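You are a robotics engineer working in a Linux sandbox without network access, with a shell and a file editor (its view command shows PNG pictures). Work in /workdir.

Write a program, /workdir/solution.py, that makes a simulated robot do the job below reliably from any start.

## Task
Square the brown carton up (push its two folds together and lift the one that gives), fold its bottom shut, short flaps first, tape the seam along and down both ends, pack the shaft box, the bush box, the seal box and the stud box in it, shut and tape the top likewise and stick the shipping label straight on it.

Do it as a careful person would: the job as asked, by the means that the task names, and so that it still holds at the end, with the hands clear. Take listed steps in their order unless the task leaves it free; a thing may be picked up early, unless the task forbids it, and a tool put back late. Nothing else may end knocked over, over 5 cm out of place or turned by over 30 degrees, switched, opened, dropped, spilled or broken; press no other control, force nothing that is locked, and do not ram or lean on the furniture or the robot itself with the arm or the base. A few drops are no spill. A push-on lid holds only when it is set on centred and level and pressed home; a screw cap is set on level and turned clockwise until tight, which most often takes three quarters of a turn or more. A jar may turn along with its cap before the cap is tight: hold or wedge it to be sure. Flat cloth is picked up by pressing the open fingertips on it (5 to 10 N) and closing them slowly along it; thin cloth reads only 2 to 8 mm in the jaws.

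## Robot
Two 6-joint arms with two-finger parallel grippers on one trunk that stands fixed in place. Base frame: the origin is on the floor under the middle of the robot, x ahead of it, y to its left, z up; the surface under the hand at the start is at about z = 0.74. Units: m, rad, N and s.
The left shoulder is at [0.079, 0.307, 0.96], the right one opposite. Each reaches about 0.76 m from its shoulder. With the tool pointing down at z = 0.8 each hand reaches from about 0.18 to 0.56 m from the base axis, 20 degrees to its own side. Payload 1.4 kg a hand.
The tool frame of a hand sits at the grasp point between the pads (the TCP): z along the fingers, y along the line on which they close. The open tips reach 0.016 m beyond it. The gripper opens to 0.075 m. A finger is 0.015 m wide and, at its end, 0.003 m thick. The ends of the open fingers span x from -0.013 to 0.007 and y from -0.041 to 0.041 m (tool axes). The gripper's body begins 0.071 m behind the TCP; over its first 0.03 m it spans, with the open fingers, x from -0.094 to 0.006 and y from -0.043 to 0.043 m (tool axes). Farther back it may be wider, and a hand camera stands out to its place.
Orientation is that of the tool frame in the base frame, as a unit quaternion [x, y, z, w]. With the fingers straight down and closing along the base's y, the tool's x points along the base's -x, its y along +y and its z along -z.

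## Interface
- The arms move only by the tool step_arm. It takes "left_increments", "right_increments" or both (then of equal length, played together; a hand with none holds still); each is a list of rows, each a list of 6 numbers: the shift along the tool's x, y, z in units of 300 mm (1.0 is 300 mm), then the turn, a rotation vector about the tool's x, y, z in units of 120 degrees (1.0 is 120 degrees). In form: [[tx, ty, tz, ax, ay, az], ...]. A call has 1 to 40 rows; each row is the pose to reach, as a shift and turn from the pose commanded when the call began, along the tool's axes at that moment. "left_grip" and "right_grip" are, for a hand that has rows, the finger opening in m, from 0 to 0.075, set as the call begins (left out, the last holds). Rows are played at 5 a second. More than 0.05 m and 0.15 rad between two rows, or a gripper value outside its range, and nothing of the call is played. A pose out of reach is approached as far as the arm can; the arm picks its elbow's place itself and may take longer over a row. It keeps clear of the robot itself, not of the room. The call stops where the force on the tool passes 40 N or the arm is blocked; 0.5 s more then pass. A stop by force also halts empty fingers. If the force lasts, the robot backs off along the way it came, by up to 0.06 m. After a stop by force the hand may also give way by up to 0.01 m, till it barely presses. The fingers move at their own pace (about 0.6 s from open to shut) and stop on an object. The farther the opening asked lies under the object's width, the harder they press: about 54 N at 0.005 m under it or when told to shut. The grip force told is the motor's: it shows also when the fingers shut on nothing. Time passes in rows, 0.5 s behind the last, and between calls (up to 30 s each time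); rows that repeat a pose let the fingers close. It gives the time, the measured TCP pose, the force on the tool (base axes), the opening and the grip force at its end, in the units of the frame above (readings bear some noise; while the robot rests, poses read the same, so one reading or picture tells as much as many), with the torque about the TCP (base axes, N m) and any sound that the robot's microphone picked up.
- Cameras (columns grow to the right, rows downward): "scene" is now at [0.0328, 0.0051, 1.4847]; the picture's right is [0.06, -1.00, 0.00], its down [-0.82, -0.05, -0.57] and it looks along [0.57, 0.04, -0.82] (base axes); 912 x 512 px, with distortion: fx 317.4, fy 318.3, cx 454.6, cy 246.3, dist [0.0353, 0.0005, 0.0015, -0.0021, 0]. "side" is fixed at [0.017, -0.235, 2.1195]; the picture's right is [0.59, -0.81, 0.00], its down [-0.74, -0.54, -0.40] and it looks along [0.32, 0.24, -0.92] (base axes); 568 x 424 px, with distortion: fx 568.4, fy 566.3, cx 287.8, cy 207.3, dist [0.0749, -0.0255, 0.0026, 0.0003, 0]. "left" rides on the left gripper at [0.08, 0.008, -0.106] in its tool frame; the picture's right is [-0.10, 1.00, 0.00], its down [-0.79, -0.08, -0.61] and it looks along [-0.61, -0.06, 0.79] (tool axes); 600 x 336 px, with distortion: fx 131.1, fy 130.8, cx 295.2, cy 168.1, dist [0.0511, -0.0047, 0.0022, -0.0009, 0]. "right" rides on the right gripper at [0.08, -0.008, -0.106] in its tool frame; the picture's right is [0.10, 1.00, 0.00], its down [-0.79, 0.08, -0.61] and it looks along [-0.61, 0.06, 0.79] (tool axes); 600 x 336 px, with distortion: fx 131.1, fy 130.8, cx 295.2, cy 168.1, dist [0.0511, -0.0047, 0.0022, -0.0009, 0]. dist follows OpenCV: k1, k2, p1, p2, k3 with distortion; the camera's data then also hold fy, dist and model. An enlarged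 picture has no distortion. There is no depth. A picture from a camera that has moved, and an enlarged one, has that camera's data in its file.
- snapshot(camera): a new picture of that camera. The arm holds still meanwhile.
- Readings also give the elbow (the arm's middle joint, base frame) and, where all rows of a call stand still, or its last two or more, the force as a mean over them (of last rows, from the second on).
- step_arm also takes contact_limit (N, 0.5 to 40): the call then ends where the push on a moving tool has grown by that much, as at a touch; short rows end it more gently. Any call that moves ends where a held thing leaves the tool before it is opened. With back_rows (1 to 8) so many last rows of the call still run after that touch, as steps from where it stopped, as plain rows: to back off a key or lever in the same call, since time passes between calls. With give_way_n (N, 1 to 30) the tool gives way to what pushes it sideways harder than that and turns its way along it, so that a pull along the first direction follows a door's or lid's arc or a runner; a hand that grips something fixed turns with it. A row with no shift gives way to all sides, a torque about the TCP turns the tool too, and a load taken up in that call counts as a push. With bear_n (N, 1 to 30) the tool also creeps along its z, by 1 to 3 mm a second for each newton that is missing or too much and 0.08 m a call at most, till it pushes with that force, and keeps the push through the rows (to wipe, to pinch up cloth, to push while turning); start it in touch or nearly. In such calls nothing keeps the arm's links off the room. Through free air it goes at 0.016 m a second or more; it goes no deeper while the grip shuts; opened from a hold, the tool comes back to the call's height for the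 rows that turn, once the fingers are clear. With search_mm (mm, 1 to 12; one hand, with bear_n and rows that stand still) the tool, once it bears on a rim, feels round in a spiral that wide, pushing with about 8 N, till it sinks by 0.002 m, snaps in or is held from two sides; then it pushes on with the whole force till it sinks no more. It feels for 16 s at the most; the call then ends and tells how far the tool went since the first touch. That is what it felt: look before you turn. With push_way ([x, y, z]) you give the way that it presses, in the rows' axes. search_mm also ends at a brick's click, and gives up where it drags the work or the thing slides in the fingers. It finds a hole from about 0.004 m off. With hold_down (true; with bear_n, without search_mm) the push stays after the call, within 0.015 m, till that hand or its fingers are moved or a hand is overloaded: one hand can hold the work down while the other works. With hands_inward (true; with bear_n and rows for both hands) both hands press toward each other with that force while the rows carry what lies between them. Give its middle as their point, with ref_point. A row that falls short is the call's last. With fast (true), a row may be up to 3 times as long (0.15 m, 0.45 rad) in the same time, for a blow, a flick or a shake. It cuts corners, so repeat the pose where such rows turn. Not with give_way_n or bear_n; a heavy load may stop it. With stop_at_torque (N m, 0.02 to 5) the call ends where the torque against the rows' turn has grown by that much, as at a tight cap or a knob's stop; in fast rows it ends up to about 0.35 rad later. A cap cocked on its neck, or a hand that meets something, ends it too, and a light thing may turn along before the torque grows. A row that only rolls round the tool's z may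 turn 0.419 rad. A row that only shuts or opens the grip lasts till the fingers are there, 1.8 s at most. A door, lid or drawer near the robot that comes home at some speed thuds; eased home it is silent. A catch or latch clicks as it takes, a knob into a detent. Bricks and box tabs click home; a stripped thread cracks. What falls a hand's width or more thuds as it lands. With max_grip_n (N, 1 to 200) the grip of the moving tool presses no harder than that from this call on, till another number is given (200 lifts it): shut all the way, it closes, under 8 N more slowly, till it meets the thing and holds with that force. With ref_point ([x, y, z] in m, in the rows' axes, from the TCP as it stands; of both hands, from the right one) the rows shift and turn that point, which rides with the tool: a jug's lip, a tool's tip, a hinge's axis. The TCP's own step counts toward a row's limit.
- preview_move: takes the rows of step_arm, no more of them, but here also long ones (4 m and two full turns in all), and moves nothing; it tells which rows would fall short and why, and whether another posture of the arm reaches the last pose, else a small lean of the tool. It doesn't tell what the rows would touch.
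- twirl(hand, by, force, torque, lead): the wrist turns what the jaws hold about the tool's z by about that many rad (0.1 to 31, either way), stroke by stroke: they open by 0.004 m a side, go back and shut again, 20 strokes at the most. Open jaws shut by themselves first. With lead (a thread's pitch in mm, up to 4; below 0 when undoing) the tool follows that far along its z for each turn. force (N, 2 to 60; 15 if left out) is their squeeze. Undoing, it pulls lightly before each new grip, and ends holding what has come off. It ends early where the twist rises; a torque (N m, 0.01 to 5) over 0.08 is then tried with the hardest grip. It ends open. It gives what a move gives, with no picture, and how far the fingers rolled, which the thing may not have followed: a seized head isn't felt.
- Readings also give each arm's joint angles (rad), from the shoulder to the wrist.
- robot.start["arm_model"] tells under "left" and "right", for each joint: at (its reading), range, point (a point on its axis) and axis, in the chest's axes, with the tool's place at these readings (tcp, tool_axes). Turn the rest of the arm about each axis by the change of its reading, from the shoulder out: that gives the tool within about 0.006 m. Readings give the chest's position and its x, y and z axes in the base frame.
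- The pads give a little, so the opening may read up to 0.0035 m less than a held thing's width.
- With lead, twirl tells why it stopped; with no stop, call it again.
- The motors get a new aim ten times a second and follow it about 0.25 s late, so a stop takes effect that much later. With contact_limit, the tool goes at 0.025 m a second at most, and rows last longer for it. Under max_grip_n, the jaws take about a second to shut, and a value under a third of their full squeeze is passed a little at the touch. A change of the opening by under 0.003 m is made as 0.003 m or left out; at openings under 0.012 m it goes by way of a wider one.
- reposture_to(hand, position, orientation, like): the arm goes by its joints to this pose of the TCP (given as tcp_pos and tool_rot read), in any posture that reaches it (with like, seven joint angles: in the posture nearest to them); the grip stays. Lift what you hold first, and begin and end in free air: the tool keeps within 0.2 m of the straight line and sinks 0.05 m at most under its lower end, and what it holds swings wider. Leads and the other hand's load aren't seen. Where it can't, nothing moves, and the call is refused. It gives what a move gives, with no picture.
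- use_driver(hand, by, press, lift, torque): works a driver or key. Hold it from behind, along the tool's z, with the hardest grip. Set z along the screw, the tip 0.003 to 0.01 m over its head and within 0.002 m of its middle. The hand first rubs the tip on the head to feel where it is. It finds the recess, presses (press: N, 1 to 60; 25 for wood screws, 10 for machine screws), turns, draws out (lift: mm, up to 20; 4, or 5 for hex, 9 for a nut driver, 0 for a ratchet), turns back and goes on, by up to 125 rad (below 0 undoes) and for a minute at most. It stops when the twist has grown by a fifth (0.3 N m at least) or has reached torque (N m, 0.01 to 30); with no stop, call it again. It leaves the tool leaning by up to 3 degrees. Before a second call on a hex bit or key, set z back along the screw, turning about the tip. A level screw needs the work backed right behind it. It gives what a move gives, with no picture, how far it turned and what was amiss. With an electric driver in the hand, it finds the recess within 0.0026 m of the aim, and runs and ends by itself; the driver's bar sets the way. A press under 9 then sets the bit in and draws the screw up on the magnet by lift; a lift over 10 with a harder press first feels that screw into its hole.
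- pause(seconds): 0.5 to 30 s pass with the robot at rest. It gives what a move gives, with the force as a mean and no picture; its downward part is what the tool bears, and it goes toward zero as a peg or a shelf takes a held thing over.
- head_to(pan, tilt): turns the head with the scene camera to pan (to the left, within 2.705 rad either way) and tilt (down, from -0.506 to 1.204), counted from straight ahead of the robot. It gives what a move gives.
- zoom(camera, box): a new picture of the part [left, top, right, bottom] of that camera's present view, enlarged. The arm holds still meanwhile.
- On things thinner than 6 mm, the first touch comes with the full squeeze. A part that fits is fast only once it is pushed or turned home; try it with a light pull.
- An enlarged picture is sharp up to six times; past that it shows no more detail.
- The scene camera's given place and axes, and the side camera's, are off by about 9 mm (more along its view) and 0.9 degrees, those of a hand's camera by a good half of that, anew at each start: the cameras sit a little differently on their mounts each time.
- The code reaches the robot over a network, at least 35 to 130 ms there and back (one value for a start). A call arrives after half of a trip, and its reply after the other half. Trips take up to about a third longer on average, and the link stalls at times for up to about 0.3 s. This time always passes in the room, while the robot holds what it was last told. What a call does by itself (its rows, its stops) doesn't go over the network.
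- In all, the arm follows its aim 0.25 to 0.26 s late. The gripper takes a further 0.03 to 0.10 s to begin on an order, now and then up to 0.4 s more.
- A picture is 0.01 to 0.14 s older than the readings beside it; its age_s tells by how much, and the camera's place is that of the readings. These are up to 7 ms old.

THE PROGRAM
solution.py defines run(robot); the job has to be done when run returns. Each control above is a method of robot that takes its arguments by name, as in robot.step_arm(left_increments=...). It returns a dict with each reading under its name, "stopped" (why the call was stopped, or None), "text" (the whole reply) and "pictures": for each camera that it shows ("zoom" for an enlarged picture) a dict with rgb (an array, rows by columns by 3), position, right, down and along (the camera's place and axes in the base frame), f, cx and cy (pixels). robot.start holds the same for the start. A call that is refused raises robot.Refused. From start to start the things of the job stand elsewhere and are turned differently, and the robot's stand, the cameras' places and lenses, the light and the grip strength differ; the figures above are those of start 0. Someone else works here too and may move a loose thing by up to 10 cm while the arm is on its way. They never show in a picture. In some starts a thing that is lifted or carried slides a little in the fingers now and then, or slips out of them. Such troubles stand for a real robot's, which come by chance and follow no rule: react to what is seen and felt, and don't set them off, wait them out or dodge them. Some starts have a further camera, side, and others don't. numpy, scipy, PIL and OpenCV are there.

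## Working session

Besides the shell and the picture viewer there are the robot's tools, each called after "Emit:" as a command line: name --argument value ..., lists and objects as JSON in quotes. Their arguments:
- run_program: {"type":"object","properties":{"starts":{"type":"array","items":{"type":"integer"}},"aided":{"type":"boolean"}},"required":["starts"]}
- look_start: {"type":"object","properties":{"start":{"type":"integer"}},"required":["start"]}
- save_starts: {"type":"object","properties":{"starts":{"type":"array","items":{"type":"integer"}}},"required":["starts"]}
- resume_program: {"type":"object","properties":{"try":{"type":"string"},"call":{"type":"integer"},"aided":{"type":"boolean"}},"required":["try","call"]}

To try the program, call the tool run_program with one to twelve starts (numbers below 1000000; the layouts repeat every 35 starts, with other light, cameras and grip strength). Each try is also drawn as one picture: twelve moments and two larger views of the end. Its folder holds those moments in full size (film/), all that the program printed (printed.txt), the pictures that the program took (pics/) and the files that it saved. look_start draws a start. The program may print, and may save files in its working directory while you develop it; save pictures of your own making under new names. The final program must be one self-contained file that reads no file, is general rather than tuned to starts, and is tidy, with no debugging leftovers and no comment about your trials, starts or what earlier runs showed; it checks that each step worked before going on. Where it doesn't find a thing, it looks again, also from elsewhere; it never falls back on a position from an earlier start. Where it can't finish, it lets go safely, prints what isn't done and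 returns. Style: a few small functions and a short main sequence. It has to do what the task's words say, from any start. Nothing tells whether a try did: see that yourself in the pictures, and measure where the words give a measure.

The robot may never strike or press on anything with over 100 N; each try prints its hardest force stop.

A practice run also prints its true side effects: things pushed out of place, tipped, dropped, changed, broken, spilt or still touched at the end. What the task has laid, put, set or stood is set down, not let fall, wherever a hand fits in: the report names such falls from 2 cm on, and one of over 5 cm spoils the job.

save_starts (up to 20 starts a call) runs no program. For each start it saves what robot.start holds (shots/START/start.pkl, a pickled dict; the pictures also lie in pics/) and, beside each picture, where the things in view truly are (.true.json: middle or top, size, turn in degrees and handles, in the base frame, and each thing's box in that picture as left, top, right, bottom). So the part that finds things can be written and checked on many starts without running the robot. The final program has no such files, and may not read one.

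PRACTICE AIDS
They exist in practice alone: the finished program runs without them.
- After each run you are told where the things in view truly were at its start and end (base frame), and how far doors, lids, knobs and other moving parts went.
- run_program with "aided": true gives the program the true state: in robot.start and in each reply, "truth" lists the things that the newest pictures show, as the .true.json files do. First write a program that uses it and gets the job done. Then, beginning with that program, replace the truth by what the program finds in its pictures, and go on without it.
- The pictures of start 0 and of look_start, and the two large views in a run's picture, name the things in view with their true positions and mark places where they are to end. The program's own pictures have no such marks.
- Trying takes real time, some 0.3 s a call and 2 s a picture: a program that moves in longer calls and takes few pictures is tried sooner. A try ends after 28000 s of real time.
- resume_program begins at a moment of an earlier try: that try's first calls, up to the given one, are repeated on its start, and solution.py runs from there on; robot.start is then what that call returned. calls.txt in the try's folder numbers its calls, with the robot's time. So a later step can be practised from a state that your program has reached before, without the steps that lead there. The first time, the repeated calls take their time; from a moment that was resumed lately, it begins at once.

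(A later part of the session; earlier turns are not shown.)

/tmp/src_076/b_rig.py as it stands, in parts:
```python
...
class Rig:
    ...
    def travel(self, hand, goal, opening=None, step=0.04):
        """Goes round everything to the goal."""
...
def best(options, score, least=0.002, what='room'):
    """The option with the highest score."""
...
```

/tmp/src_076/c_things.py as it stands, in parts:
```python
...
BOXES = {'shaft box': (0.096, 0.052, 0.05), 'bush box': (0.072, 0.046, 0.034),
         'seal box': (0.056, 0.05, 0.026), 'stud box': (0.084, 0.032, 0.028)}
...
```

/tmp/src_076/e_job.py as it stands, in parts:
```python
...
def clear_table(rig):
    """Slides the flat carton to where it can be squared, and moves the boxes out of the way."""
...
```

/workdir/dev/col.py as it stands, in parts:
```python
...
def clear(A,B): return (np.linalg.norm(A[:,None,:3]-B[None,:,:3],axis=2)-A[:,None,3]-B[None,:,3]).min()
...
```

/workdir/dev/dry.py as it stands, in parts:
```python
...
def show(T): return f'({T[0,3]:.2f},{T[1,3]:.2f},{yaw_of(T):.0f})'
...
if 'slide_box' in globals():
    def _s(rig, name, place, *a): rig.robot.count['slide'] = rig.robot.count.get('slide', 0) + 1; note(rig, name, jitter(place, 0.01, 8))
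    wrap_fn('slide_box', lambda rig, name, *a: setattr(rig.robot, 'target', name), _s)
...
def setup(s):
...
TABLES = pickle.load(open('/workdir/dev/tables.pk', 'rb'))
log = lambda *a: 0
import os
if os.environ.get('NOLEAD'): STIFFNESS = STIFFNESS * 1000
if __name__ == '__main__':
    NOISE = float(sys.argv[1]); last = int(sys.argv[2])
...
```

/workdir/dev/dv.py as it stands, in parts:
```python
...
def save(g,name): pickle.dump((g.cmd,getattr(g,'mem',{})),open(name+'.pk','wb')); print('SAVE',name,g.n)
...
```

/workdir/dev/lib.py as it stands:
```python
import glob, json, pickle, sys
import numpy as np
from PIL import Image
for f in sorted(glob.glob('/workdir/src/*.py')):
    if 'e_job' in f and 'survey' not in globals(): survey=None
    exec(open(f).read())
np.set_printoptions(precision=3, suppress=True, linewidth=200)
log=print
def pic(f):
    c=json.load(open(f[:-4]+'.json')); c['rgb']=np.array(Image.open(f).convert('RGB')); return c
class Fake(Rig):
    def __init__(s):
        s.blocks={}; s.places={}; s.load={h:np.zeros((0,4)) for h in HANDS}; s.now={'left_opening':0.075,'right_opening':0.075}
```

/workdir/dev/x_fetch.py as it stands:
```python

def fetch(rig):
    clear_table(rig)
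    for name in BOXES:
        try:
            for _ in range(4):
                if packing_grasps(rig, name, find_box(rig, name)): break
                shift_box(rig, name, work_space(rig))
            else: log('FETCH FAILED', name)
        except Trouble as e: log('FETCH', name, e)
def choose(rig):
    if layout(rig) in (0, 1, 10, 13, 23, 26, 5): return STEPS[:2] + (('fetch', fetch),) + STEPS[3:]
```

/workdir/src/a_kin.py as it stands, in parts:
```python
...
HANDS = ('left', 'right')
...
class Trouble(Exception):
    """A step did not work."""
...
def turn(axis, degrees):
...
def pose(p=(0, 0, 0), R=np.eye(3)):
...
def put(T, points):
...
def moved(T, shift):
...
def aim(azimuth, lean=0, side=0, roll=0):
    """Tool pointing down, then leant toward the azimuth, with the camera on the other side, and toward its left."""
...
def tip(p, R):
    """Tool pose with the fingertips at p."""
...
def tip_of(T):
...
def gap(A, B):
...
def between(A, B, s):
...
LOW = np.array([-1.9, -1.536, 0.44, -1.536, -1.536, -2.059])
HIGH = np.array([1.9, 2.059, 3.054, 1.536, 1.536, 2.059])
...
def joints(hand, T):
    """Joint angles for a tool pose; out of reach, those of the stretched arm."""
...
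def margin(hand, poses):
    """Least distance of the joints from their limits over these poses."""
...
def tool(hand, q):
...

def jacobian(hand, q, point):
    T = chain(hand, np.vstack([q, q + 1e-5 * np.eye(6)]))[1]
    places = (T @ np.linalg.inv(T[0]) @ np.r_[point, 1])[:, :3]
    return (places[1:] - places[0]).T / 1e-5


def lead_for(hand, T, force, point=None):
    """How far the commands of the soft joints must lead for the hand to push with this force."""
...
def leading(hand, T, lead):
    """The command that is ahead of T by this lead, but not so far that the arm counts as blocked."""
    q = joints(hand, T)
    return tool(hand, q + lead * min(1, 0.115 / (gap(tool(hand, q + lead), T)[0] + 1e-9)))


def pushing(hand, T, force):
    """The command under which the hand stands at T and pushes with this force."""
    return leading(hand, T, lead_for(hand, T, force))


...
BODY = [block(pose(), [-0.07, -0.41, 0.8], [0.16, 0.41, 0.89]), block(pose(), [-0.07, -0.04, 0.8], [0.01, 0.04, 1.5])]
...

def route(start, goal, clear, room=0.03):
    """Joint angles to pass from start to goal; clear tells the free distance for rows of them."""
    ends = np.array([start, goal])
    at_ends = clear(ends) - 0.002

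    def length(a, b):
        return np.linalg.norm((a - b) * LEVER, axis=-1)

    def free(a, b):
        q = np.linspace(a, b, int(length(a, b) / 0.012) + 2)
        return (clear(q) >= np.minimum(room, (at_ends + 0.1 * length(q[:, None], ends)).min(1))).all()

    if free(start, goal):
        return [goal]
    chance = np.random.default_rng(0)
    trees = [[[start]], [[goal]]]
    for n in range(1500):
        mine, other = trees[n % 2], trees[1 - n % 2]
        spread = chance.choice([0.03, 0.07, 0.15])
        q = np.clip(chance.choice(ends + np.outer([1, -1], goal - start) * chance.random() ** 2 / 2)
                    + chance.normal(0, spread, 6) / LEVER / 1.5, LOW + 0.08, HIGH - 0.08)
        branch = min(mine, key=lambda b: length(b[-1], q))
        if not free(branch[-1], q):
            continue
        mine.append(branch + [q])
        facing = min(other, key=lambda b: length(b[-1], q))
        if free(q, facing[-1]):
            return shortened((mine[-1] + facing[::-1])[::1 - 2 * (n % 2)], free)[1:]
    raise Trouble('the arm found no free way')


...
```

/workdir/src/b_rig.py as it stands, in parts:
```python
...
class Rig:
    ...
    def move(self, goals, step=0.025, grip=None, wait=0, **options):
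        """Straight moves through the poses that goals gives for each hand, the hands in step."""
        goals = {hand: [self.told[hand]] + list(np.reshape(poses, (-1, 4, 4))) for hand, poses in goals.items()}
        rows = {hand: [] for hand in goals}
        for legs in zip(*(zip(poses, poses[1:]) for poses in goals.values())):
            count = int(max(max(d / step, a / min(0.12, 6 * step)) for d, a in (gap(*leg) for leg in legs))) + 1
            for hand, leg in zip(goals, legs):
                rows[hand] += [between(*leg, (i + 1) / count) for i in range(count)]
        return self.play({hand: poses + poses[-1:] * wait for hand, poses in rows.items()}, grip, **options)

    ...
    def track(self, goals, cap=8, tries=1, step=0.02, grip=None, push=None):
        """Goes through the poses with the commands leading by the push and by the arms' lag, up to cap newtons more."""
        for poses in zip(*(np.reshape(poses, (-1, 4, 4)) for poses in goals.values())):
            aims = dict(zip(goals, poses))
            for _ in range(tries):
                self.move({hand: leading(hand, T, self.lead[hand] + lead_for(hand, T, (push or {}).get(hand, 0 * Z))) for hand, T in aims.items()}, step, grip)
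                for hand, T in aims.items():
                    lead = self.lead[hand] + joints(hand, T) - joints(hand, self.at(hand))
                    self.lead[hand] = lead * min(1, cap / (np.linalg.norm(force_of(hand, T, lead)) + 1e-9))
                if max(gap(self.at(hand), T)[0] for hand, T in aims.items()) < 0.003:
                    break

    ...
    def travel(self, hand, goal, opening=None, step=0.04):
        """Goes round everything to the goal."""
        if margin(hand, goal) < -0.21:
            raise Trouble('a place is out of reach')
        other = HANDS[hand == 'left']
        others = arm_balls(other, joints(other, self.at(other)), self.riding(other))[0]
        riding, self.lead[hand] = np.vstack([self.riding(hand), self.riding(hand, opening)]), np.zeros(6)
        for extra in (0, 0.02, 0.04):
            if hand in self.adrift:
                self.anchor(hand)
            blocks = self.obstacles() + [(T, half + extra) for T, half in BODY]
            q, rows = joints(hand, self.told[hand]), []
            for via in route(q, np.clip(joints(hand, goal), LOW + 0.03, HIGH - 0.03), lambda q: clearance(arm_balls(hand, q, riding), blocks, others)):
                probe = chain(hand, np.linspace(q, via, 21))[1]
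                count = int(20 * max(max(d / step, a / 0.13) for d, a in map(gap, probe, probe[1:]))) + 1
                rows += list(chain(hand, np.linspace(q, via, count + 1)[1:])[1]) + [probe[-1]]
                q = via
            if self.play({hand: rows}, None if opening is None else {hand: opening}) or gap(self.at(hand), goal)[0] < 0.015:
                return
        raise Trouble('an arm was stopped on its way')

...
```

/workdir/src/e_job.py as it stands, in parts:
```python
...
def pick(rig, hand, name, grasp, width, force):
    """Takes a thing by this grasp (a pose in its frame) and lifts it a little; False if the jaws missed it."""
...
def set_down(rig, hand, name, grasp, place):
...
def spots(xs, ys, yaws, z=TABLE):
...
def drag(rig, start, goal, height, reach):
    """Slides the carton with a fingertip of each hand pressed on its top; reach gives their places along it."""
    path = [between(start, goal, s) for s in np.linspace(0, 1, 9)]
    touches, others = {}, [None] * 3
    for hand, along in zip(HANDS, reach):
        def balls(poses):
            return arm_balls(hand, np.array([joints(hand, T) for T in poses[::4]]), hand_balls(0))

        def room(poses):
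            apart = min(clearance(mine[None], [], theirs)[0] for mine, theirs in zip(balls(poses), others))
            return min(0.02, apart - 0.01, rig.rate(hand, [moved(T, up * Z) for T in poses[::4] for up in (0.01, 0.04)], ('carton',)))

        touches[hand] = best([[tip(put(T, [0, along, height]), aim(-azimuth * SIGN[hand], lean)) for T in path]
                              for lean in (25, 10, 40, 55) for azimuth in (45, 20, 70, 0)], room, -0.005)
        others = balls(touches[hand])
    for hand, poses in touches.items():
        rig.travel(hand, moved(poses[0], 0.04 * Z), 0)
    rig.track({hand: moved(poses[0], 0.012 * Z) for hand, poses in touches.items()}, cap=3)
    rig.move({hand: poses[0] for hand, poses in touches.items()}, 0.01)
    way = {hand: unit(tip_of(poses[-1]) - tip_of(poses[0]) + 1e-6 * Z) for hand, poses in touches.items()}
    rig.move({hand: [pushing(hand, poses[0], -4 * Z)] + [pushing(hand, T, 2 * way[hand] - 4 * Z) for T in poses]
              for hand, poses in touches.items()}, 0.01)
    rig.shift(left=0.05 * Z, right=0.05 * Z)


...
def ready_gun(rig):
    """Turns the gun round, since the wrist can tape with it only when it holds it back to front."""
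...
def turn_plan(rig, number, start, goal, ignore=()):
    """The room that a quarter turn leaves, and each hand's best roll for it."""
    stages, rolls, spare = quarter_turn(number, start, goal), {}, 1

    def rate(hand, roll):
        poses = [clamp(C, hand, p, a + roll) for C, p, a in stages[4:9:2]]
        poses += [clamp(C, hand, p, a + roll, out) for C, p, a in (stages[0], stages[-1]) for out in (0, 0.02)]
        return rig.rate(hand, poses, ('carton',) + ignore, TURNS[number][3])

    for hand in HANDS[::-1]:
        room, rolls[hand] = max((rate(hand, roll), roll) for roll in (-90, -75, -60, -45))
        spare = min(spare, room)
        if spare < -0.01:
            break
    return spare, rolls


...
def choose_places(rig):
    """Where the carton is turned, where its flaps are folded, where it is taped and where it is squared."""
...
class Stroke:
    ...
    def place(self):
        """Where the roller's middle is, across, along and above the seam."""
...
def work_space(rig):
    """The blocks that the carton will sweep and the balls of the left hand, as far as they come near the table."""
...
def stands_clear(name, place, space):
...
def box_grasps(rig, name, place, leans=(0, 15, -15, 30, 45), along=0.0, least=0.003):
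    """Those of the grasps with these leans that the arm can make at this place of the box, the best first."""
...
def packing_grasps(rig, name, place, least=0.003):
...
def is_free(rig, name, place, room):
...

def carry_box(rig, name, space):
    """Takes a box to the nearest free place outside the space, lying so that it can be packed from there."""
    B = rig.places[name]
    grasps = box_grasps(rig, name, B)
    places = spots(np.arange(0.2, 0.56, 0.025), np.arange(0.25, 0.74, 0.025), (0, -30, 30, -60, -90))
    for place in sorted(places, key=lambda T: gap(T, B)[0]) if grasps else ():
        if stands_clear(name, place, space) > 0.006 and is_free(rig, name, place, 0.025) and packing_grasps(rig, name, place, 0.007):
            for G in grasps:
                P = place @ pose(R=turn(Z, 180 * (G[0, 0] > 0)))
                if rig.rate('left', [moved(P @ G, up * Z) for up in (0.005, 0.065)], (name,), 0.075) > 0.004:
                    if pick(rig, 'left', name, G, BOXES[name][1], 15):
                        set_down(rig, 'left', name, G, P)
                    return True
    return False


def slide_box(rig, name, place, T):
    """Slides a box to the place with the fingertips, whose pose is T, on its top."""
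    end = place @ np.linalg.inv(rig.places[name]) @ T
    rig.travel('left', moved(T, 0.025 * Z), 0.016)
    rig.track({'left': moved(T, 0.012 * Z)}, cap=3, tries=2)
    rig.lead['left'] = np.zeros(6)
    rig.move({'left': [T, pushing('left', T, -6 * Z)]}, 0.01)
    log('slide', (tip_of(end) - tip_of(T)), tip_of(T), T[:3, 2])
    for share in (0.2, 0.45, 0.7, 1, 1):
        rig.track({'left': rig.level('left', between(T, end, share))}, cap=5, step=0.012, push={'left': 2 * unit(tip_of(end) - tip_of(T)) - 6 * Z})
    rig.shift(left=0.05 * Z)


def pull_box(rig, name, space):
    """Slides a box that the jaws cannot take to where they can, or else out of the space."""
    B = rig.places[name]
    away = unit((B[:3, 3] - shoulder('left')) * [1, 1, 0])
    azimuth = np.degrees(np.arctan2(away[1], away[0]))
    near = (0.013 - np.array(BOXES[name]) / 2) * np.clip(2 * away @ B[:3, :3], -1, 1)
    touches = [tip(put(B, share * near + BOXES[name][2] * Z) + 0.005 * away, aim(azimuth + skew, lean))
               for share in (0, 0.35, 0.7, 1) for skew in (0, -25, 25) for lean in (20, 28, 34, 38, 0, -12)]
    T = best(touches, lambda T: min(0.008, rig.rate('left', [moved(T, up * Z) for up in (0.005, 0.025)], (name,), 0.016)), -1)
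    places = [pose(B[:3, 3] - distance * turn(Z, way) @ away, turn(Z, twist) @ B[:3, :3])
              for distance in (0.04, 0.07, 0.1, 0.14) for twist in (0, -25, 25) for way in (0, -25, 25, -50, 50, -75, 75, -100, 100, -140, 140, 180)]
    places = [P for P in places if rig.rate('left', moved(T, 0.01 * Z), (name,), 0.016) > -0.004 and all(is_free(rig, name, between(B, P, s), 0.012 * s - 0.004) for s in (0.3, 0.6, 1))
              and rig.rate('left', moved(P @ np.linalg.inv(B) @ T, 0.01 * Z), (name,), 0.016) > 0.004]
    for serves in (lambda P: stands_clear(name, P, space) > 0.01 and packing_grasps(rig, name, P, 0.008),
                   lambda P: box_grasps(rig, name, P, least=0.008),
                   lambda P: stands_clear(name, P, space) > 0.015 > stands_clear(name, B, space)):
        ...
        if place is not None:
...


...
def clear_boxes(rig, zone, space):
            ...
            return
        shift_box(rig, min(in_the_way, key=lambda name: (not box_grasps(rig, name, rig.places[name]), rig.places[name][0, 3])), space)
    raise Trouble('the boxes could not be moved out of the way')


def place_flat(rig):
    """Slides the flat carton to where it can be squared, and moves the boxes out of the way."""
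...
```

```bash
cd /workdir; cat > dev/ed.py <<'E'
K, B, T, S, J = (f'/workdir/src/{n}.py' for n in ('a_kin', 'b_rig', 'c_things', 'd_see', 'e_job'))
def sub(f, a, b):
    s = open(f).read(); assert s.count(a) == 1, (a, s.count(a)); open(f, 'w').write(s.replace(a, b))
def cut(f, start, stop, new=''):
    s = open(f).read(); assert s.count(start) == 1, (start, s.count(start)); i = s.index(start); k = s.index(stop, i + len(start)) if stop else len(s)
    open(f, 'w').write(s[:i] + new + s[k:])
E
python3 - <<'E'
exec(open('/workdir/dev/ed.py').read())
sub(K, '''def jacobian(hand''', '''def within(hand, T):
    """The pose T or, where a joint would pass its limit, the nearest one that has the fingertips in the same place."""
    def miss(q):
        S = tool(hand, q)
        return np.r_[30 * (tip_of(S) - tip_of(T)), Rotation.from_matrix(S[:3, :3].T @ T[:3, :3]).as_rotvec()]

    if margin(hand, T) > 0.015:
        return T
    return tool(hand, least_squares(miss, np.clip(joints(hand, T), LOW + 0.03, HIGH - 0.03), bounds=(LOW + 0.02, HIGH - 0.02), max_nfev=20).x)


def jacobian(hand''')
sub(K, '''    q = joints(hand, T)
    return tool(hand, q + lead * min(1, 0.115 / (gap(tool(hand, q + lead), T)[0] + 1e-9)))''', '''    q = joints(hand, T)
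    return tool(hand, np.clip(q + lead * min(1, 0.115 / (gap(tool(hand, q + lead), T)[0] + 1e-9)), LOW + 0.02, HIGH - 0.02))''')
sub(K, "    return leading(hand, T, lead_for(hand, T, force))", "    T = within(hand, T)\n    return leading(hand, T, lead_for(hand, T, force))")
sub(B, "[self.told[hand]] + list(np.reshape(poses, (-1, 4, 4))) for hand", "[self.told[hand]] + [within(hand, T) for T in np.reshape(poses, (-1, 4, 4))] for hand")
sub(B, "aims = dict(zip(goals, poses))", "aims = {hand: within(hand, T) for hand, T in zip(goals, poses)}")
sub(B, '''        if margin(hand, goal) < -0.21:
            raise Trouble('a place is out of reach')
        other = HANDS[hand == 'left']
''', '''        if gap(within(hand, goal), goal)[1] > 0.35:
            raise Trouble('a place is out of reach')
        goal, other = within(hand, goal), HANDS[hand == 'left']
''')
sub(B, "np.clip(joints(hand, goal), LOW + 0.03, HIGH - 0.03), lambda q", "joints(hand, goal), lambda q")
sub(J, '''        if spare < -0.01:
            break
    return spare, rolls''', '''        if ignore and spare < -0.01:
            break
    return spare, rolls''')
sub(J, "    if spare < -0.01:\n        raise Trouble('the carton stands", "    if spare < -0.035:\n        raise Trouble('the carton stands")
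cut(J, "    touches = [tip(put(B, share", "    for serves in", '''    touches = [tip(put(B, share * near + BOXES[name][2] * Z) + 0.005 * away * (roll == 0), aim(azimuth + skew, lean, roll=roll))
               for share in (0, 0.5, 1) for roll in (0, 90, -90) for skew in (0, -25, 25) for lean in (15, 25, 31, 37, 0, -12)]
    T = best(touches, lambda T: min(0.008, rig.rate('left', [moved(T, up * Z) for up in (0.005, 0.025)], (name,))), -1)
    places = [moved(B, -distance * turn(Z, way) @ away) for distance in (0.04, 0.07, 0.1, 0.14) for way in (0, -25, 25, -50, 50, -75, 75, -100, 100, -140, 140, 180)]
    places = [P for P in places if rig.rate('left', moved(T, 0.01 * Z), (name,)) > -0.004 and all(is_free(rig, name, between(B, P, s), 0.012 * s - 0.004) for s in (0.3, 0.6, 1))
              and rig.rate('left', moved(P @ np.linalg.inv(B) @ T, 0.01 * Z), (name,)) > 0.004]
''')
sub(J, "rig.travel('left', moved(T, 0.025 * Z), 0.016)", "rig.travel('left', moved(T, 0.025 * Z), 0)")
sub('/workdir/dev/dry.py', "rig.robot.count['slide'] = rig", "os.environ.get('V') and print(' slide', name, show(rig.places[name]), show(place)); rig.robot.count['slide'] = rig")
sub('/workdir/dev/x_fetch.py', "clear_table(rig)", "choose_places(rig); place_flat(rig)")
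E
export OMP_NUM_THREADS=1; (V=1 python3 dev/dry.py 1 12 4 10 1 8 > /tmp/d1.txt &  V=1 python3 dev/dry.py 1 12 21 23 26 34 > /tmp/d2.txt; wait); cat /tmp/d1.txt /tmp/d2.txt | cut -c1-330
```

```text
 slide shaft box (0.51,0.37,-15) (0.47,0.37,-15)
 slide shaft box (0.47,0.37,-17) (0.43,0.36,-17)
 slide shaft box (0.43,0.35,-11) (0.39,0.35,-11)
 slide shaft box (0.39,0.36,-11) (0.35,0.35,-11)
 slide shaft box (0.35,0.36,-4) (0.32,0.33,-4)
 slide shaft box (0.32,0.34,3) (0.30,0.31,3)
 slide shaft box (0.29,0.31,6) (0.27,0.28,6)
4 t 186 cpu 20 {'gun': 2, 'bush': 1, 'drag': 1, 'stud': 1, 'seal': 1, 'slid': 7} (0.38,0.15,11) (0.45,0.00,0) (0.45,0.00,0) (0.42,-0.03,53) FAIL 2 the boxes could not be moved out of the way @clear_boxes<place_flat<<lambda><<module> 
 slide shaft box (0.73,0.40,176) (0.66,0.39,176)
 slide bush box (0.74,0.31,103) (0.60,0.31,103)
10 t 628 cpu 21 {'gun': 3, 'drag': 2, 'stud': 2, 'swin': 1, 'slid': 2, 'shaf': 1, 'bush': 1, 'seal': 1} (0.42,0.15,11) (0.45,0.03,4) (0.45,0.03,4) (0.48,-0.03,60)  r feeder -0.003 turn_over<upend
 slide bush box (0.72,0.15,-41) (0.66,0.16,-41)
 slide bush box (0.67,0.16,-42) (0.65,0.12,-42)
1 t 655 cpu 19 {'gun': 3, 'drag': 2, 'stud': 2, 'seal': 2, 'slid': 2, 'bush': 2, 'swin': 1, 'shaf': 1} (0.46,0.03,5) (0.45,0.00,0) (0.45,0.00,0) (0.48,-0.03,60)  l shaft box -0.006 slide_box<pull_box
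 slide shaft box (0.65,0.43,-118) (0.62,0.45,-118)
8 t 645 cpu 21 {'gun': 3, 'drag': 4, 'stud': 2, 'seal': 2, 'swin': 1, 'slid': 1, 'shaf': 1, 'bush': 1} (0.42,0.15,11) (0.45,0.09,13) (0.45,0.09,13) (0.42,-0.03,53)  
21 t 473 cpu 22 {'gun': 3, 'drag': 2, 'stud': 1, 'seal': 1, 'swin': 1} (0.46,0.12,5) (0.45,0.00,0) (0.45,0.00,0) (0.51,0.00,60) FAIL 8 the arm found no free way @route<travel<turn_over 
 slide shaft box (0.74,0.36,59) (0.60,0.35,59)
23 t 591 cpu 20 {'gun': 3, 'drag': 2, 'swin': 1, 'slid': 1, 'shaf': 1, 'bush': 1, 'seal': 1, 'stud': 1} (0.40,0.15,17) (0.39,0.12,20) (0.42,0.08,0) (0.45,-0.03,60)  r feeder -0.005 meet_folds<crack_open
 slide shaft box (0.72,0.48,-133) (0.65,0.46,-133)
 slide seal box (0.58,0.34,-91) (0.54,0.34,-91)
26 t 637 cpu 20 {'gun': 3, 'drag': 2, 'stud': 2, 'bush': 2, 'swin': 2, 'slid': 2, 'shaf': 2, 'seal': 1} (0.42,0.15,11) (0.48,0.06,8) (0.48,0.06,8) (0.42,-0.03,53)  arms 0.002 insist<let_go; l bush box -0.007 slide_box<pull_box
 slide shaft box (0.57,0.58,147) (0.54,0.56,147)
34 t 652 cpu 21 {'gun': 3, 'drag': 3, 'seal': 2, 'stud': 2, 'bush': 2, 'swin': 1, 'slid': 1, 'shaf': 1} (0.38,0.18,17) (0.42,0.12,12) (0.42,0.12,12) (0.42,-0.03,53)  arms 0.003 bend<fold_short_flaps; arms -0.001 insist<let_go; r feeder -0.008 turn_over<upend; r feeder -0.006 travel<retire; l bush box -0.002 travel<slide_box
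```

```bash
cd /workdir; cat > /tmp/t5.py <<'E'
import sys; sys.argv=['x']
exec(open('/workdir/dev/dry.py').read().split("if __name__")[0])
NOISE=0; RNG=np.random.default_rng(0)
ims=[]
for s in (4,12,1,31):
  rig=setup(s); ready_gun(rig); choose_places(rig); sp=work_space(rig)
  im=np.full((560,500,3),255,np.uint8); P=lambda p:(int((0.8-p[1])*625),int((0.95-p[0])*625))
  def poly(b,c):
    T,h=b; cv2.polylines(im,[np.array([P(put(T,[a*h[0],b_*h[1],0])) for a,b_ in((1,1),(1,-1),(-1,-1),(-1,1))])],True,c,1)
  for b in sp[1]: cv2.circle(im,P(b),int(np.sqrt(max(0,b[3]**2-max(0,b[2]-0.79)**2))*625),(255,200,200),-1)
  for b in sp[1]: 
    r=b[3]**2-max(0,b[2]-0.768)**2
    if r>0: cv2.circle(im,P(b),int(np.sqrt(r)*625),(255,120,120),-1)
  for b in sp[0]: poly(b,(180,180,180))
  poly(rig.table,(0,0,0)); poly(BODY[0],(0,0,0))
  for n in (*BOXES,'leaflet'): poly(rig.blocks[n][0],(0,0,255))
  for T in spots(np.arange(0.15, 0.66, 0.025), np.arange(0.25, 0.8, 0.025), (0,)):
    if any(packing_grasps(rig,'shaft box',T@pose(R=turn(Z,a)),0.007) for a in (0,-30,30,-60,60)): cv2.circle(im,P(T[:,3]),2,(0,160,0),-1)
  ims.append(im)
Image.fromarray(np.hstack(ims)).save('v/a.png')
E
python3 /tmp/t5.py
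```

```text
(no output)
```

View /workdir/v/a.png

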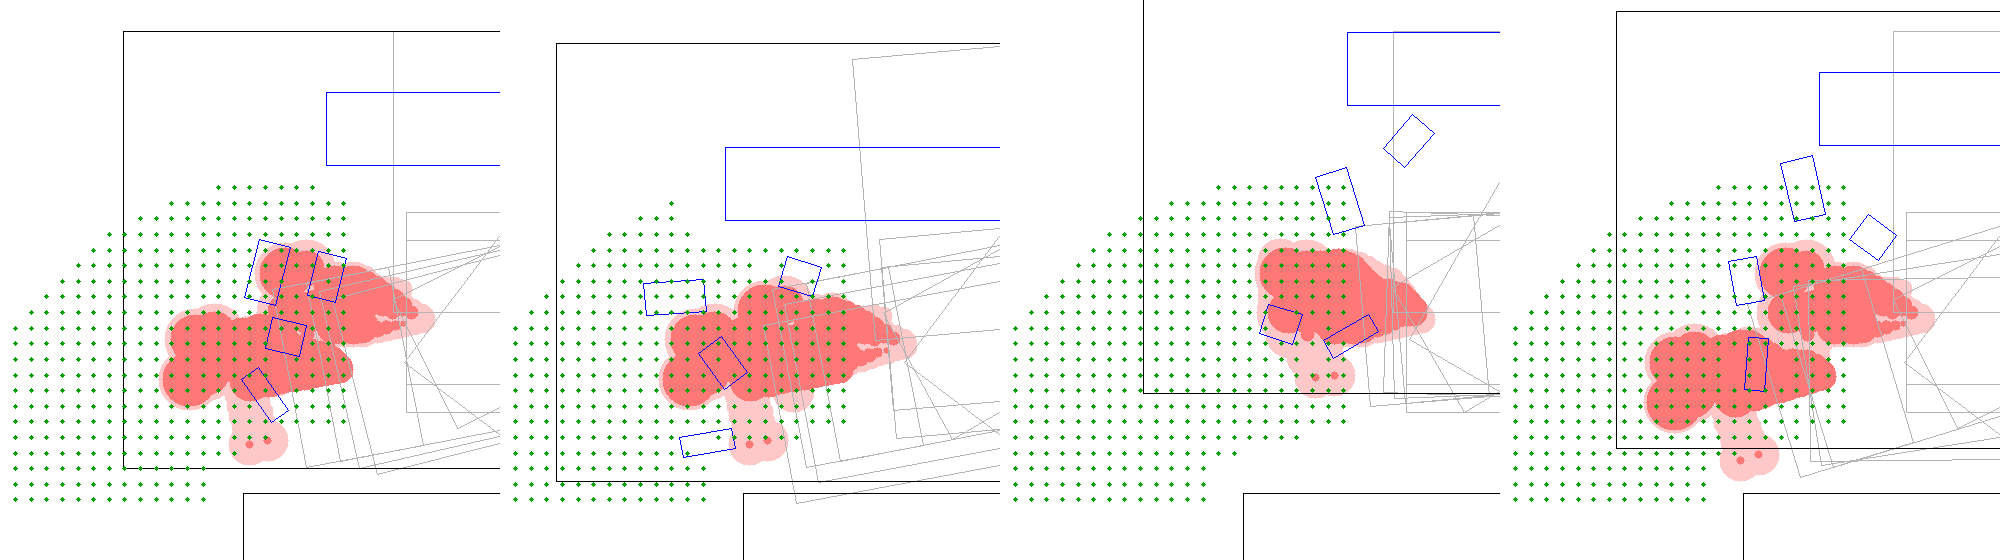

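```bash
cd /workdir; python3 - <<'E'
exec(open('/workdir/dev/ed.py').read())
cut(J, "def carry_box", "def slide_box", '''def carry_box(rig, name, space):
    """Takes a box to the nearest free place outside the space, if possible lying so that it can be packed from there."""
    B = rig.places[name]
    grasps = box_grasps(rig, name, B)
    places = spots(np.arange(0.2, 0.66, 0.025), np.arange(0.25, 0.74, 0.025), (0, -30, 30, -60, -90)) if grasps else []
    places = sorted((T for T in places if stands_clear(name, T, space) > 0.004), key=lambda T: gap(T, B)[0])
    for ready in (True, False):
        for place in places:
            if is_free(rig, name, place, 0.022) and (not ready or packing_grasps(rig, name, place, 0.007)):
                for G in grasps:
                    P = place @ pose(R=turn(Z, 180 * (G[0, 0] > 0)))
                    if rig.rate('left', [moved(P @ G, up * Z) for up in (0.005, 0.065)], (name,), 0.075) > 0.004:
                        if pick(rig, 'left', name, G, BOXES[name][1], 15):
                            set_down(rig, 'left', name, G, P)
                        return True
    return False


''')
sub(J, "lambda P: box_grasps(rig, name, P, least=0.008),", "lambda P: box_grasps(rig, name, P, least=0.008) and not box_grasps(rig, name, B),")
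sub(J, "(not box_grasps(rig, name, rig.places[name]), rig.places[name][0, 3])", "(not box_grasps(rig, name, rig.places[name]), -BOXES[name][2])")
sub(K, "    raise Trouble('the arm found no free way')", "    log('no way', start, goal, at_ends)\n    raise Trouble('the arm found no free way')")
sub('/workdir/dev/dry.py', "log = lambda *a: 0\nimport os\n", "import os\nlog = lambda *a: a[0] == 'no way' and print(*a)\n")
E
export OMP_NUM_THREADS=1; (V=1 python3 dev/dry.py 1 12 4 12 > /tmp/d1.txt &  V=1 python3 dev/dry.py 1 12 21 31 > /tmp/d2.txt; wait); cat /tmp/d1.txt /tmp/d2.txt | cut -c1-330
```

```text
4 t 639 cpu 24 {'gun': 3, 'bush': 2, 'drag': 2, 'shaf': 2, 'stud': 2, 'seal': 2, 'swin': 1} (0.38,0.15,11) (0.45,0.00,0) (0.45,0.00,0) (0.42,-0.03,53)  
12 t 618 cpu 21 {'gun': 3, 'seal': 2, 'drag': 2, 'shaf': 2, 'bush': 2, 'swin': 1, 'stud': 1} (0.38,0.15,11) (0.42,0.03,5) (0.42,0.03,5) (0.42,-0.03,53)  
no way [-0.109  0.951  2.01  -0.868  1.463  1.308] [-0.076  1.276  1.172  1.377  1.309  1.138] [0.018 0.011]
21 t 477 cpu 24 {'gun': 3, 'drag': 2, 'stud': 1, 'seal': 1, 'swin': 1} (0.46,0.12,5) (0.45,0.00,0) (0.45,0.00,0) (0.51,0.00,60) FAIL 8 the arm found no free way @route<travel<turn_over 
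 slide seal box (0.57,0.20,54) (0.53,0.21,54)
31 t 586 cpu 22 {'gun': 3, 'drag': 2, 'stud': 2, 'swin': 1, 'shaf': 1, 'bush': 1, 'slid': 1, 'seal': 1} (0.38,0.18,17) (0.45,0.00,0) (0.45,0.00,0) (0.42,-0.03,53)  
```

```bash
cd /workdir; python3 - <<'E'
exec(open('/workdir/dev/ed.py').read())
sub(K, "def route(start, goal, clear, room=0.03):", "def route(start, goal, clear):")
sub(K, "    at_ends = clear(ends) - 0.002\n", "    at_ends, room = clear(ends) - 0.002, 0.03\n")
sub(K, "    for n in range(1500):\n        mine, other", "    for n in range(4000):\n        room = 0.03 - 0.006 * (n // 900)\n        mine, other")
E
export OMP_NUM_THREADS=1; (V=1 python3 dev/dry.py 1 17 21 > /tmp/d1.txt &  V=1 python3 dev/dry.py 1 17 8 > /tmp/d2.txt; wait); cat /tmp/d1.txt /tmp/d2.txt | cut -c1-330
```

```text
 slide shaft box (0.70,0.32,-123) (0.61,0.28,-123)
 slide bush box (0.67,0.45,-71) (0.53,0.48,-71)
21 t 1011 cpu 43 {'gun': 6, 'drag': 3, 'stud': 2, 'seal': 2, 'swin': 2, 'slid': 2, 'shaf': 1, 'bush': 1} (0.46,0.12,5) (0.45,0.00,0) (0.45,0.00,0) (0.51,0.00,60)  r gun -0.004 turn_over<upend; arms 0.001 insist<roll
 slide shaft box (0.65,0.43,-118) (0.61,0.44,-118)
8 t 988 cpu 31 {'gun': 6, 'drag': 5, 'stud': 2, 'seal': 2, 'swin': 2, 'slid': 1, 'shaf': 1, 'bush': 1} (0.42,0.15,11) (0.45,0.09,13) (0.45,0.09,13) (0.42,-0.03,53)  arms -0.012 insist<roll; arms 0.001 tape<<module>
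```

```bash
cd /workdir; python3 - <<'E'
exec(open('/workdir/dev/ed.py').read())
sub(J, "for lean in (25, 10, 40, 55) for azimuth", "for lean in (25, 10, 37) for azimuth")
E
export OMP_NUM_THREADS=1; (python3 dev/dry.py 1 8 7 1 > /tmp/d1.txt &  python3 dev/dry.py 1 8 21 24 > /tmp/d2.txt; wait); cat /tmp/d1.txt /tmp/d2.txt | cut -c1-330; python3 build.py aid +dev/x_fetch.py
```

```text
7 t 495 cpu 21 {'gun': 3, 'slid': 2, 'drag': 2, 'bush': 1, 'shaf': 1, 'swin': 1} (0.46,0.03,5) (0.45,0.00,0) (0.45,0.00,0) (0.45,-0.03,60)  r gun -0.014 meet_folds<crack_open
1 t 537 cpu 18 {'gun': 3, 'drag': 2, 'stud': 1, 'seal': 1, 'slid': 2, 'bush': 1, 'swin': 1} (0.46,0.03,5) (0.45,0.00,0) (0.45,0.00,0) (0.48,-0.03,60)  l shaft box -0.006 slide_box<pull_box
21 t 494 cpu 30 {'gun': 3, 'drag': 2, 'stud': 1, 'seal': 1, 'swin': 1} (0.46,0.12,5) (0.45,0.00,0) (0.45,0.00,0) (0.51,0.00,60)  r gun -0.004 turn_over<upend
24 t 499 cpu 18 {'gun': 3, 'drag': 2, 'bush': 1, 'seal': 1, 'slid': 1, 'stud': 1, 'swin': 1} (0.38,0.15,11) (0.45,0.03,4) (0.45,0.03,4) (0.42,-0.03,53)  l body -0.007 slide_box<pull_box
```

Emit:
run_program --starts '[4,7,8,12,21,24,34,10,26,1,14,19]' --aided true

```text
start 4: the program ran to its end; ended at 656 s after 468 calls; force stops 0; side effects: none; picture: runs/078_start4/film.png
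truly, at the start (base frame, m): brown carton middle [0.364, 0.099, 0.742], turned -76.0 degrees; shaft box middle [0.514, 0.372, 0.765], turned -15.0 degrees; brown carton inside top [0.321, 0.087, 0.828], turned -76.0 degrees; bush box middle [0.507, 0.277, 0.757], turned 166.0 degrees; seal box middle [0.411, 0.342, 0.753], turned -103.0 degrees; stud box middle [0.318, 0.376, 0.754], turned -145.0 degrees; shipping label middle [0.494, -0.478, 0.815], turned -66.0 degrees; brown carton back bottom flap middle [0.316, -0.089, 0.752], turned to 0.0 degrees (shut 90.0, open 0.0); brown carton front bottom flap middle [0.274, 0.075, 0.742], turned to 0.0 degrees (shut 90.0, open 0.0); brown carton back wall middle [0.407, -0.066, 0.752], turned to 178.0 degrees (shut 90.0, open 0.0); brown carton left bottom flap middle [0.269, 0.11, 0.749], turned to 0.0 degrees (shut 90.0, open 0.0); brown carton left wall middle [0.356, 0.133, 0.749], turned to 2.0 degrees (shut 90.0, open 0.0); brown carton left top flap middle [0.443, 0.155, 0.749], turned to 0.0 degrees (shut 90.0, open 0.0); brown carton back top flap middle [0.497, -0.043, 0.752], turned to 0.0 degrees (shut 90.0, open 0.0); brown carton front top flap middle [0.455, 0.122, 0.742], turned to 0.0 degrees (shut 90.0, open 0.0); red tape gun middle [0.438, -0.275, 0.769], turned 6.0 degrees
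truly, at the end (base frame, m): brown carton middle [0.338, -0.014, 0.876], turned -80.0 degrees; shaft box middle [0.524, 0.419, 0.765], turned -1.0 degrees; brown carton inside top [0.423, 0.002, 0.921], turned -80.0 degrees; bush box middle [0.62, 0.349, 0.757], turned 179.0 degrees; seal box middle [0.479, 0.495, 0.753], turned -90.0 degrees; stud box middle [0.276, 0.371, 0.754], turned 88.0 degrees; shipping label middle [0.494, -0.478, 0.815], turned -66.0 degrees; brown carton left bottom flap middle [0.409, 0.077, 0.915], turned to 100.9 degrees (shut 90.0, open 0.0); brown carton right bottom flap middle [0.439, -0.079, 0.915], turned to 101.0 degrees (shut 90.0, open 0.0); brown carton front bottom flap middle [0.381, -0.006, 0.927], turned to 90.4 degrees (shut 90.0, open 0.0); brown carton left wall middle [0.403, 0.119, 0.876], turned to 87.9 degrees (shut 90.0, open 0.0); brown carton back bottom flap middle [0.467, 0.003, 0.927], turned to 90.5 degrees (shut 90.0, open 0.0); brown carton right wall middle [0.446, -0.121, 0.876], turned to 87.9 degrees (shut 90.0, open 0.0); brown carton back wall middle [0.51, 0.011, 0.876], turned to 92.1 degrees (shut 90.0, open 0.0); brown carton left top flap middle [0.403, 0.118, 0.787], turned to 1.1 degrees (shut 90.0, open 0.0); brown carton right top flap middle [0.445, -0.12, 0.787], turned to 1.5 degrees (shut 90.0, open 0.0)
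truly, parts that move: brown carton back bottom flap turns from 90 (shut) to 0 (open) degrees: 0 at the start, -1.5 to 90.5 on the way, 90.5 at the end; brown carton front bottom flap turns from 90 (shut) to 0 (open) degrees: 0 at the start, -6.7 to 90.5 on the way, 90.4 at the end; brown carton back wall turns from 90 (shut) to 0 (open) degrees: 178 at the start, 45 to 178 on the way, 92.1 at the end; brown carton left bottom flap turns from 90 (shut) to 0 (open) degrees: 0 at the start, 0 to 165.9 on the way, 100.9 at the end; brown carton left wall turns from 90 (shut) to 0 (open) degrees: 2 at the start, 2 to 135 on the way, 87.9 at the end; brown carton left top flap turns from 90 (shut) to 0 (open) degrees: 0 at the start, 0 to 2.1 on the way, 1.1 at the end; brown carton back top flap turns from 90 (shut) to 0 (open) degrees: 0 at the start, -2.1 to 4.4 on the way, 0.3 at the end; brown carton front top flap turns from 90 (shut) to 0 (open) degrees: 0 at the start, -12.9 to 3 on the way, -0 at the end

start 7: the program ran to its end; ended at 544 s after 359 calls; force stops 0; side effects: none; picture: runs/078_start7/film.png
truly, at the start (base frame, m): brown carton middle [0.46, 0.045, 0.742], turned -90.0 degrees; shaft box middle [0.678, 0.203, 0.765], turned 60.0 degrees; brown carton inside top [0.415, 0.045, 0.828], turned -90.0 degrees; bush box middle [0.505, 0.25, 0.757], turned -94.0 degrees; seal box middle [0.633, 0.313, 0.753], turned -129.0 degrees; stud box middle [0.291, 0.172, 0.754], turned 96.0 degrees; shipping label middle [0.415, -0.51, 0.815], turned -90.0 degrees; brown carton back bottom flap middle [0.366, -0.125, 0.752], turned to 0.0 degrees (shut 90.0, open 0.0); brown carton front bottom flap middle [0.366, 0.045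, 0.742], turned to 0.0 degrees (shut 90.0, open 0.0); brown carton left bottom flap middle [0.37, 0.08, 0.749], turned to 0.0 degrees (shut 90.0, open 0.0); brown carton back wall middle [0.46, -0.125, 0.752], turned to 178.0 degrees (shut 90.0, open 0.0); brown carton left wall middle [0.46, 0.08, 0.749], turned to 2.0 degrees (shut 90.0, open 0.0); brown carton back top flap middle [0.554, -0.125, 0.752], turned to 0.0 degrees (shut 90.0, open 0.0); brown carton front top flap middle [0.554, 0.045, 0.742], turned to 0.0 degrees (shut 90.0, open 0.0); brown carton left top flap middle [0.55, 0.08, 0.749], turned to 0.0 degrees (shut 90.0, open 0.0); red tape gun middle [0.479, -0.351, 0.769], turned 2.0 degrees
truly, at the end (base frame, m): brown carton middle [0.361, -0.013, 0.876], turned -81.0 degrees; shaft box middle [0.621, 0.474, 0.765], turned 2.0 degrees; brown carton inside top [0.447, 0.001, 0.921], turned -81.0 degrees; bush box middle [0.573, 0.399, 0.757], turned 2.0 degrees; seal box middle [0.633, 0.313, 0.753], turned -129.0 degrees; stud box middle [0.298, 0.274, 0.754], turned -87.0 degrees; shipping label middle [0.415, -0.51, 0.815], turned -90.0 degrees; brown carton left bottom flap middle [0.434, 0.075, 0.919], turned to 95.3 degrees (shut 90.0, open 0.0); brown carton right bottom flap middle [0.461, -0.08, 0.92], turned to 94.7 degrees (shut 90.0, open 0.0); brown carton front bottom flap middle [0.404, -0.006, 0.927], turned to 90.4 degrees (shut 90.0, open 0.0); brown carton back bottom flap middle [0.491, 0.001, 0.927], turned to 90.4 degrees (shut 90.0, open 0.0); brown carton left wall middle [0.429, 0.118, 0.876], turned to 87.8 degrees (shut 90.0, open 0.0); brown carton right wall middle [0.466, -0.123, 0.876], turned to 87.8 degrees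 (shut 90.0, open 0.0); brown carton back wall middle [0.534, 0.007, 0.876], turned to 92.2 degrees (shut 90.0, open 0.0); brown carton left top flap middle [0.429, 0.117, 0.787], turned to 0.4 degrees (shut 90.0, open 0.0); brown carton right top flap middle [0.466, -0.123, 0.787], turned to 0.0 degrees (shut 90.0, open 0.0)
truly, parts that move: brown carton back bottom flap turns from 90 (shut) to 0 (open) degrees: 0 at the start, -2.6 to 90.4 on the way, 90.4 at the end; brown carton front bottom flap turns from 90 (shut) to 0 (open) degrees: 0 at the start, -0.7 to 90.4 on the way, 90.4 at the end; brown carton left bottom flap turns from 90 (shut) to 0 (open) degrees: 0 at the start, 0 to 156.7 on the way, 95.3 at the end; brown carton back wall turns from 90 (shut) to 0 (open) degrees: 178 at the start, 49.7 to 178 on the way, 92.2 at the end; brown carton left wall turns from 90 (shut) to 0 (open) degrees: 2 at the start, 2 to 130.3 on the way, 87.8 at the end; brown carton back top flap turns from 90 (shut) to 0 (open) degrees: 0 at the start, 0 to 1.8 on the way, 0.8 at the end; brown carton front top flap turns from 90 (shut) to 0 (open) degrees: 0 at the start, 0 to 3.5 on the way, 0.2 at the end; brown carton left top flap turns from 90 (shut) to 0 (open) degrees: 0 at the start, 0 to 0.4 on the way, 0.4 at the end

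start 8: the program ran to its end; ended at 545 s after 325 calls; force stops 0; side effects: none; picture: runs/078_start8/film.png
truly, at the start (base frame, m): shaft box middle [0.653, 0.43, 0.765], turned -118.0 degrees; brown carton inside top [0.415, 0.195, 0.828], turned -90.0 degrees; bush box middle [0.531, 0.497, 0.757], turned 56.0 degrees; seal box middle [0.632, 0.137, 0.753], turned 178.0 degrees; stud box middle [0.337, 0.442, 0.754], turned 111.0 degrees; shipping label middle [0.415, -0.36, 0.815], turned -90.0 degrees; label feeder middle [0.441, -0.36, 0.777], turned -90.0 degrees; brown carton left bottom flap middle [0.37, 0.23, 0.749], turned to 0.0 degrees (shut 90.0, open 0.0); brown carton front bottom flap middle [0.366, 0.195, 0.742], turned to 0.0 degrees (shut 90.0, open 0.0); red tape gun middle [0.479, -0.201, 0.769], turned 2.0 degrees; brown carton left wall middle [0.46, 0.23, 0.749], turned to 2.0 degrees (shut 90.0, open 0.0); brown carton back bottom flap middle [0.366, 0.025, 0.752], turned to 0.0 degrees (shut 90.0, open 0.0); brown carton left top flap middle [0.55, 0.23, 0.749], turned to 0.0 degrees (shut 90.0, open 0.0); brown carton front top flap middle [0.554, 0.195, 0.742], turned to 0.0 degrees (shut 90.0, open 0.0); brown carton right bottom flap middle [0.37, -0.01, 0.745], turned to -0.0 degrees (shut 90.0, open 0.0); brown carton back wall middle [0.46, 0.025, 0.752], turned to 178.0 degrees (shut 90.0, open 0.0)
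truly, at the end (base frame, m): brown carton middle [0.365, 0.059, 0.876], turned -70.0 degrees; shaft box middle [0.653, 0.43, 0.765], turned -118.0 degrees; brown carton inside top [0.447, 0.089, 0.921], turned -70.0 degrees; bush box middle [0.531, 0.497, 0.757], turned 56.0 degrees; seal box middle [0.576, 0.347, 0.753], turned 120.0 degrees; stud box middle [0.331, 0.462, 0.754], turned -91.0 degrees; shipping label middle [0.415, -0.36, 0.815], turned -90.0 degrees; brown carton left bottom flap middle [0.42, 0.16, 0.922], turned to 92.1 degrees (shut 90.0, open 0.0); brown carton right bottom flap middle [0.476, 0.013, 0.92], turned to 94.0 degrees (shut 90.0, open 0.0); brown carton front bottom flap middle [0.406, 0.074, 0.927], turned to 90.3 degrees (shut 90.0, open 0.0); brown carton back bottom flap middle [0.49, 0.098, 0.927], turned to 90.2 degrees (shut 90.0, open 0.0); brown carton left wall middle [0.407, 0.201, 0.876], turned to 87.9 degrees (shut 90.0, open 0.0); brown carton right wall middle [0.49, -0.028, 0.876], turned to 87.9 degrees (shut 90.0, open 0.0); brown carton back wall middle [0.531, 0.113, 0.876], turned to 92.1 degrees (shut 90.0, open 0.0); brown carton left top flap middle [0.407, 0.2, 0.787], turned to 1.3 degrees (shut 90.0, open 0.0); brown carton right top flap middle [0.489, -0.028, 0.787], turned to 0.1 degrees (shut 90.0, open 0.0)
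truly, parts that move: brown carton left bottom flap turns from 90 (shut) to 0 (open) degrees: 0 at the start, 0 to 152.5 on the way, 92.1 at the end; brown carton front bottom flap turns from 90 (shut) to 0 (open) degrees: 0 at the start, 0 to 90.4 on the way, 90.3 at the end; brown carton left wall turns from 90 (shut) to 0 (open) degrees: 2 at the start, 2 to 134.9 on the way, 87.9 at the end; brown carton back bottom flap turns from 90 (shut) to 0 (open) degrees: 0 at the start, -0.7 to 90.4 on the way, 90.2 at the end; brown carton left top flap turns from 90 (shut) to 0 (open) degrees: 0 at the start, 0 to 1.4 on the way, 1.3 at the end; brown carton front top flap turns from 90 (shut) to 0 (open) degrees: 0 at the start, -1.6 to 2.3 on the way, -1.1 at the end; brown carton right bottom flap turns from 90 (shut) to 0 (open) degrees: -0 at the start, -0 to 154.6 on the way, 94 at the end; brown carton back wall turns from 90 (shut) to 0 (open) degrees: 178 at the start, 45.1 to 178 on the way, 92.1 at the end

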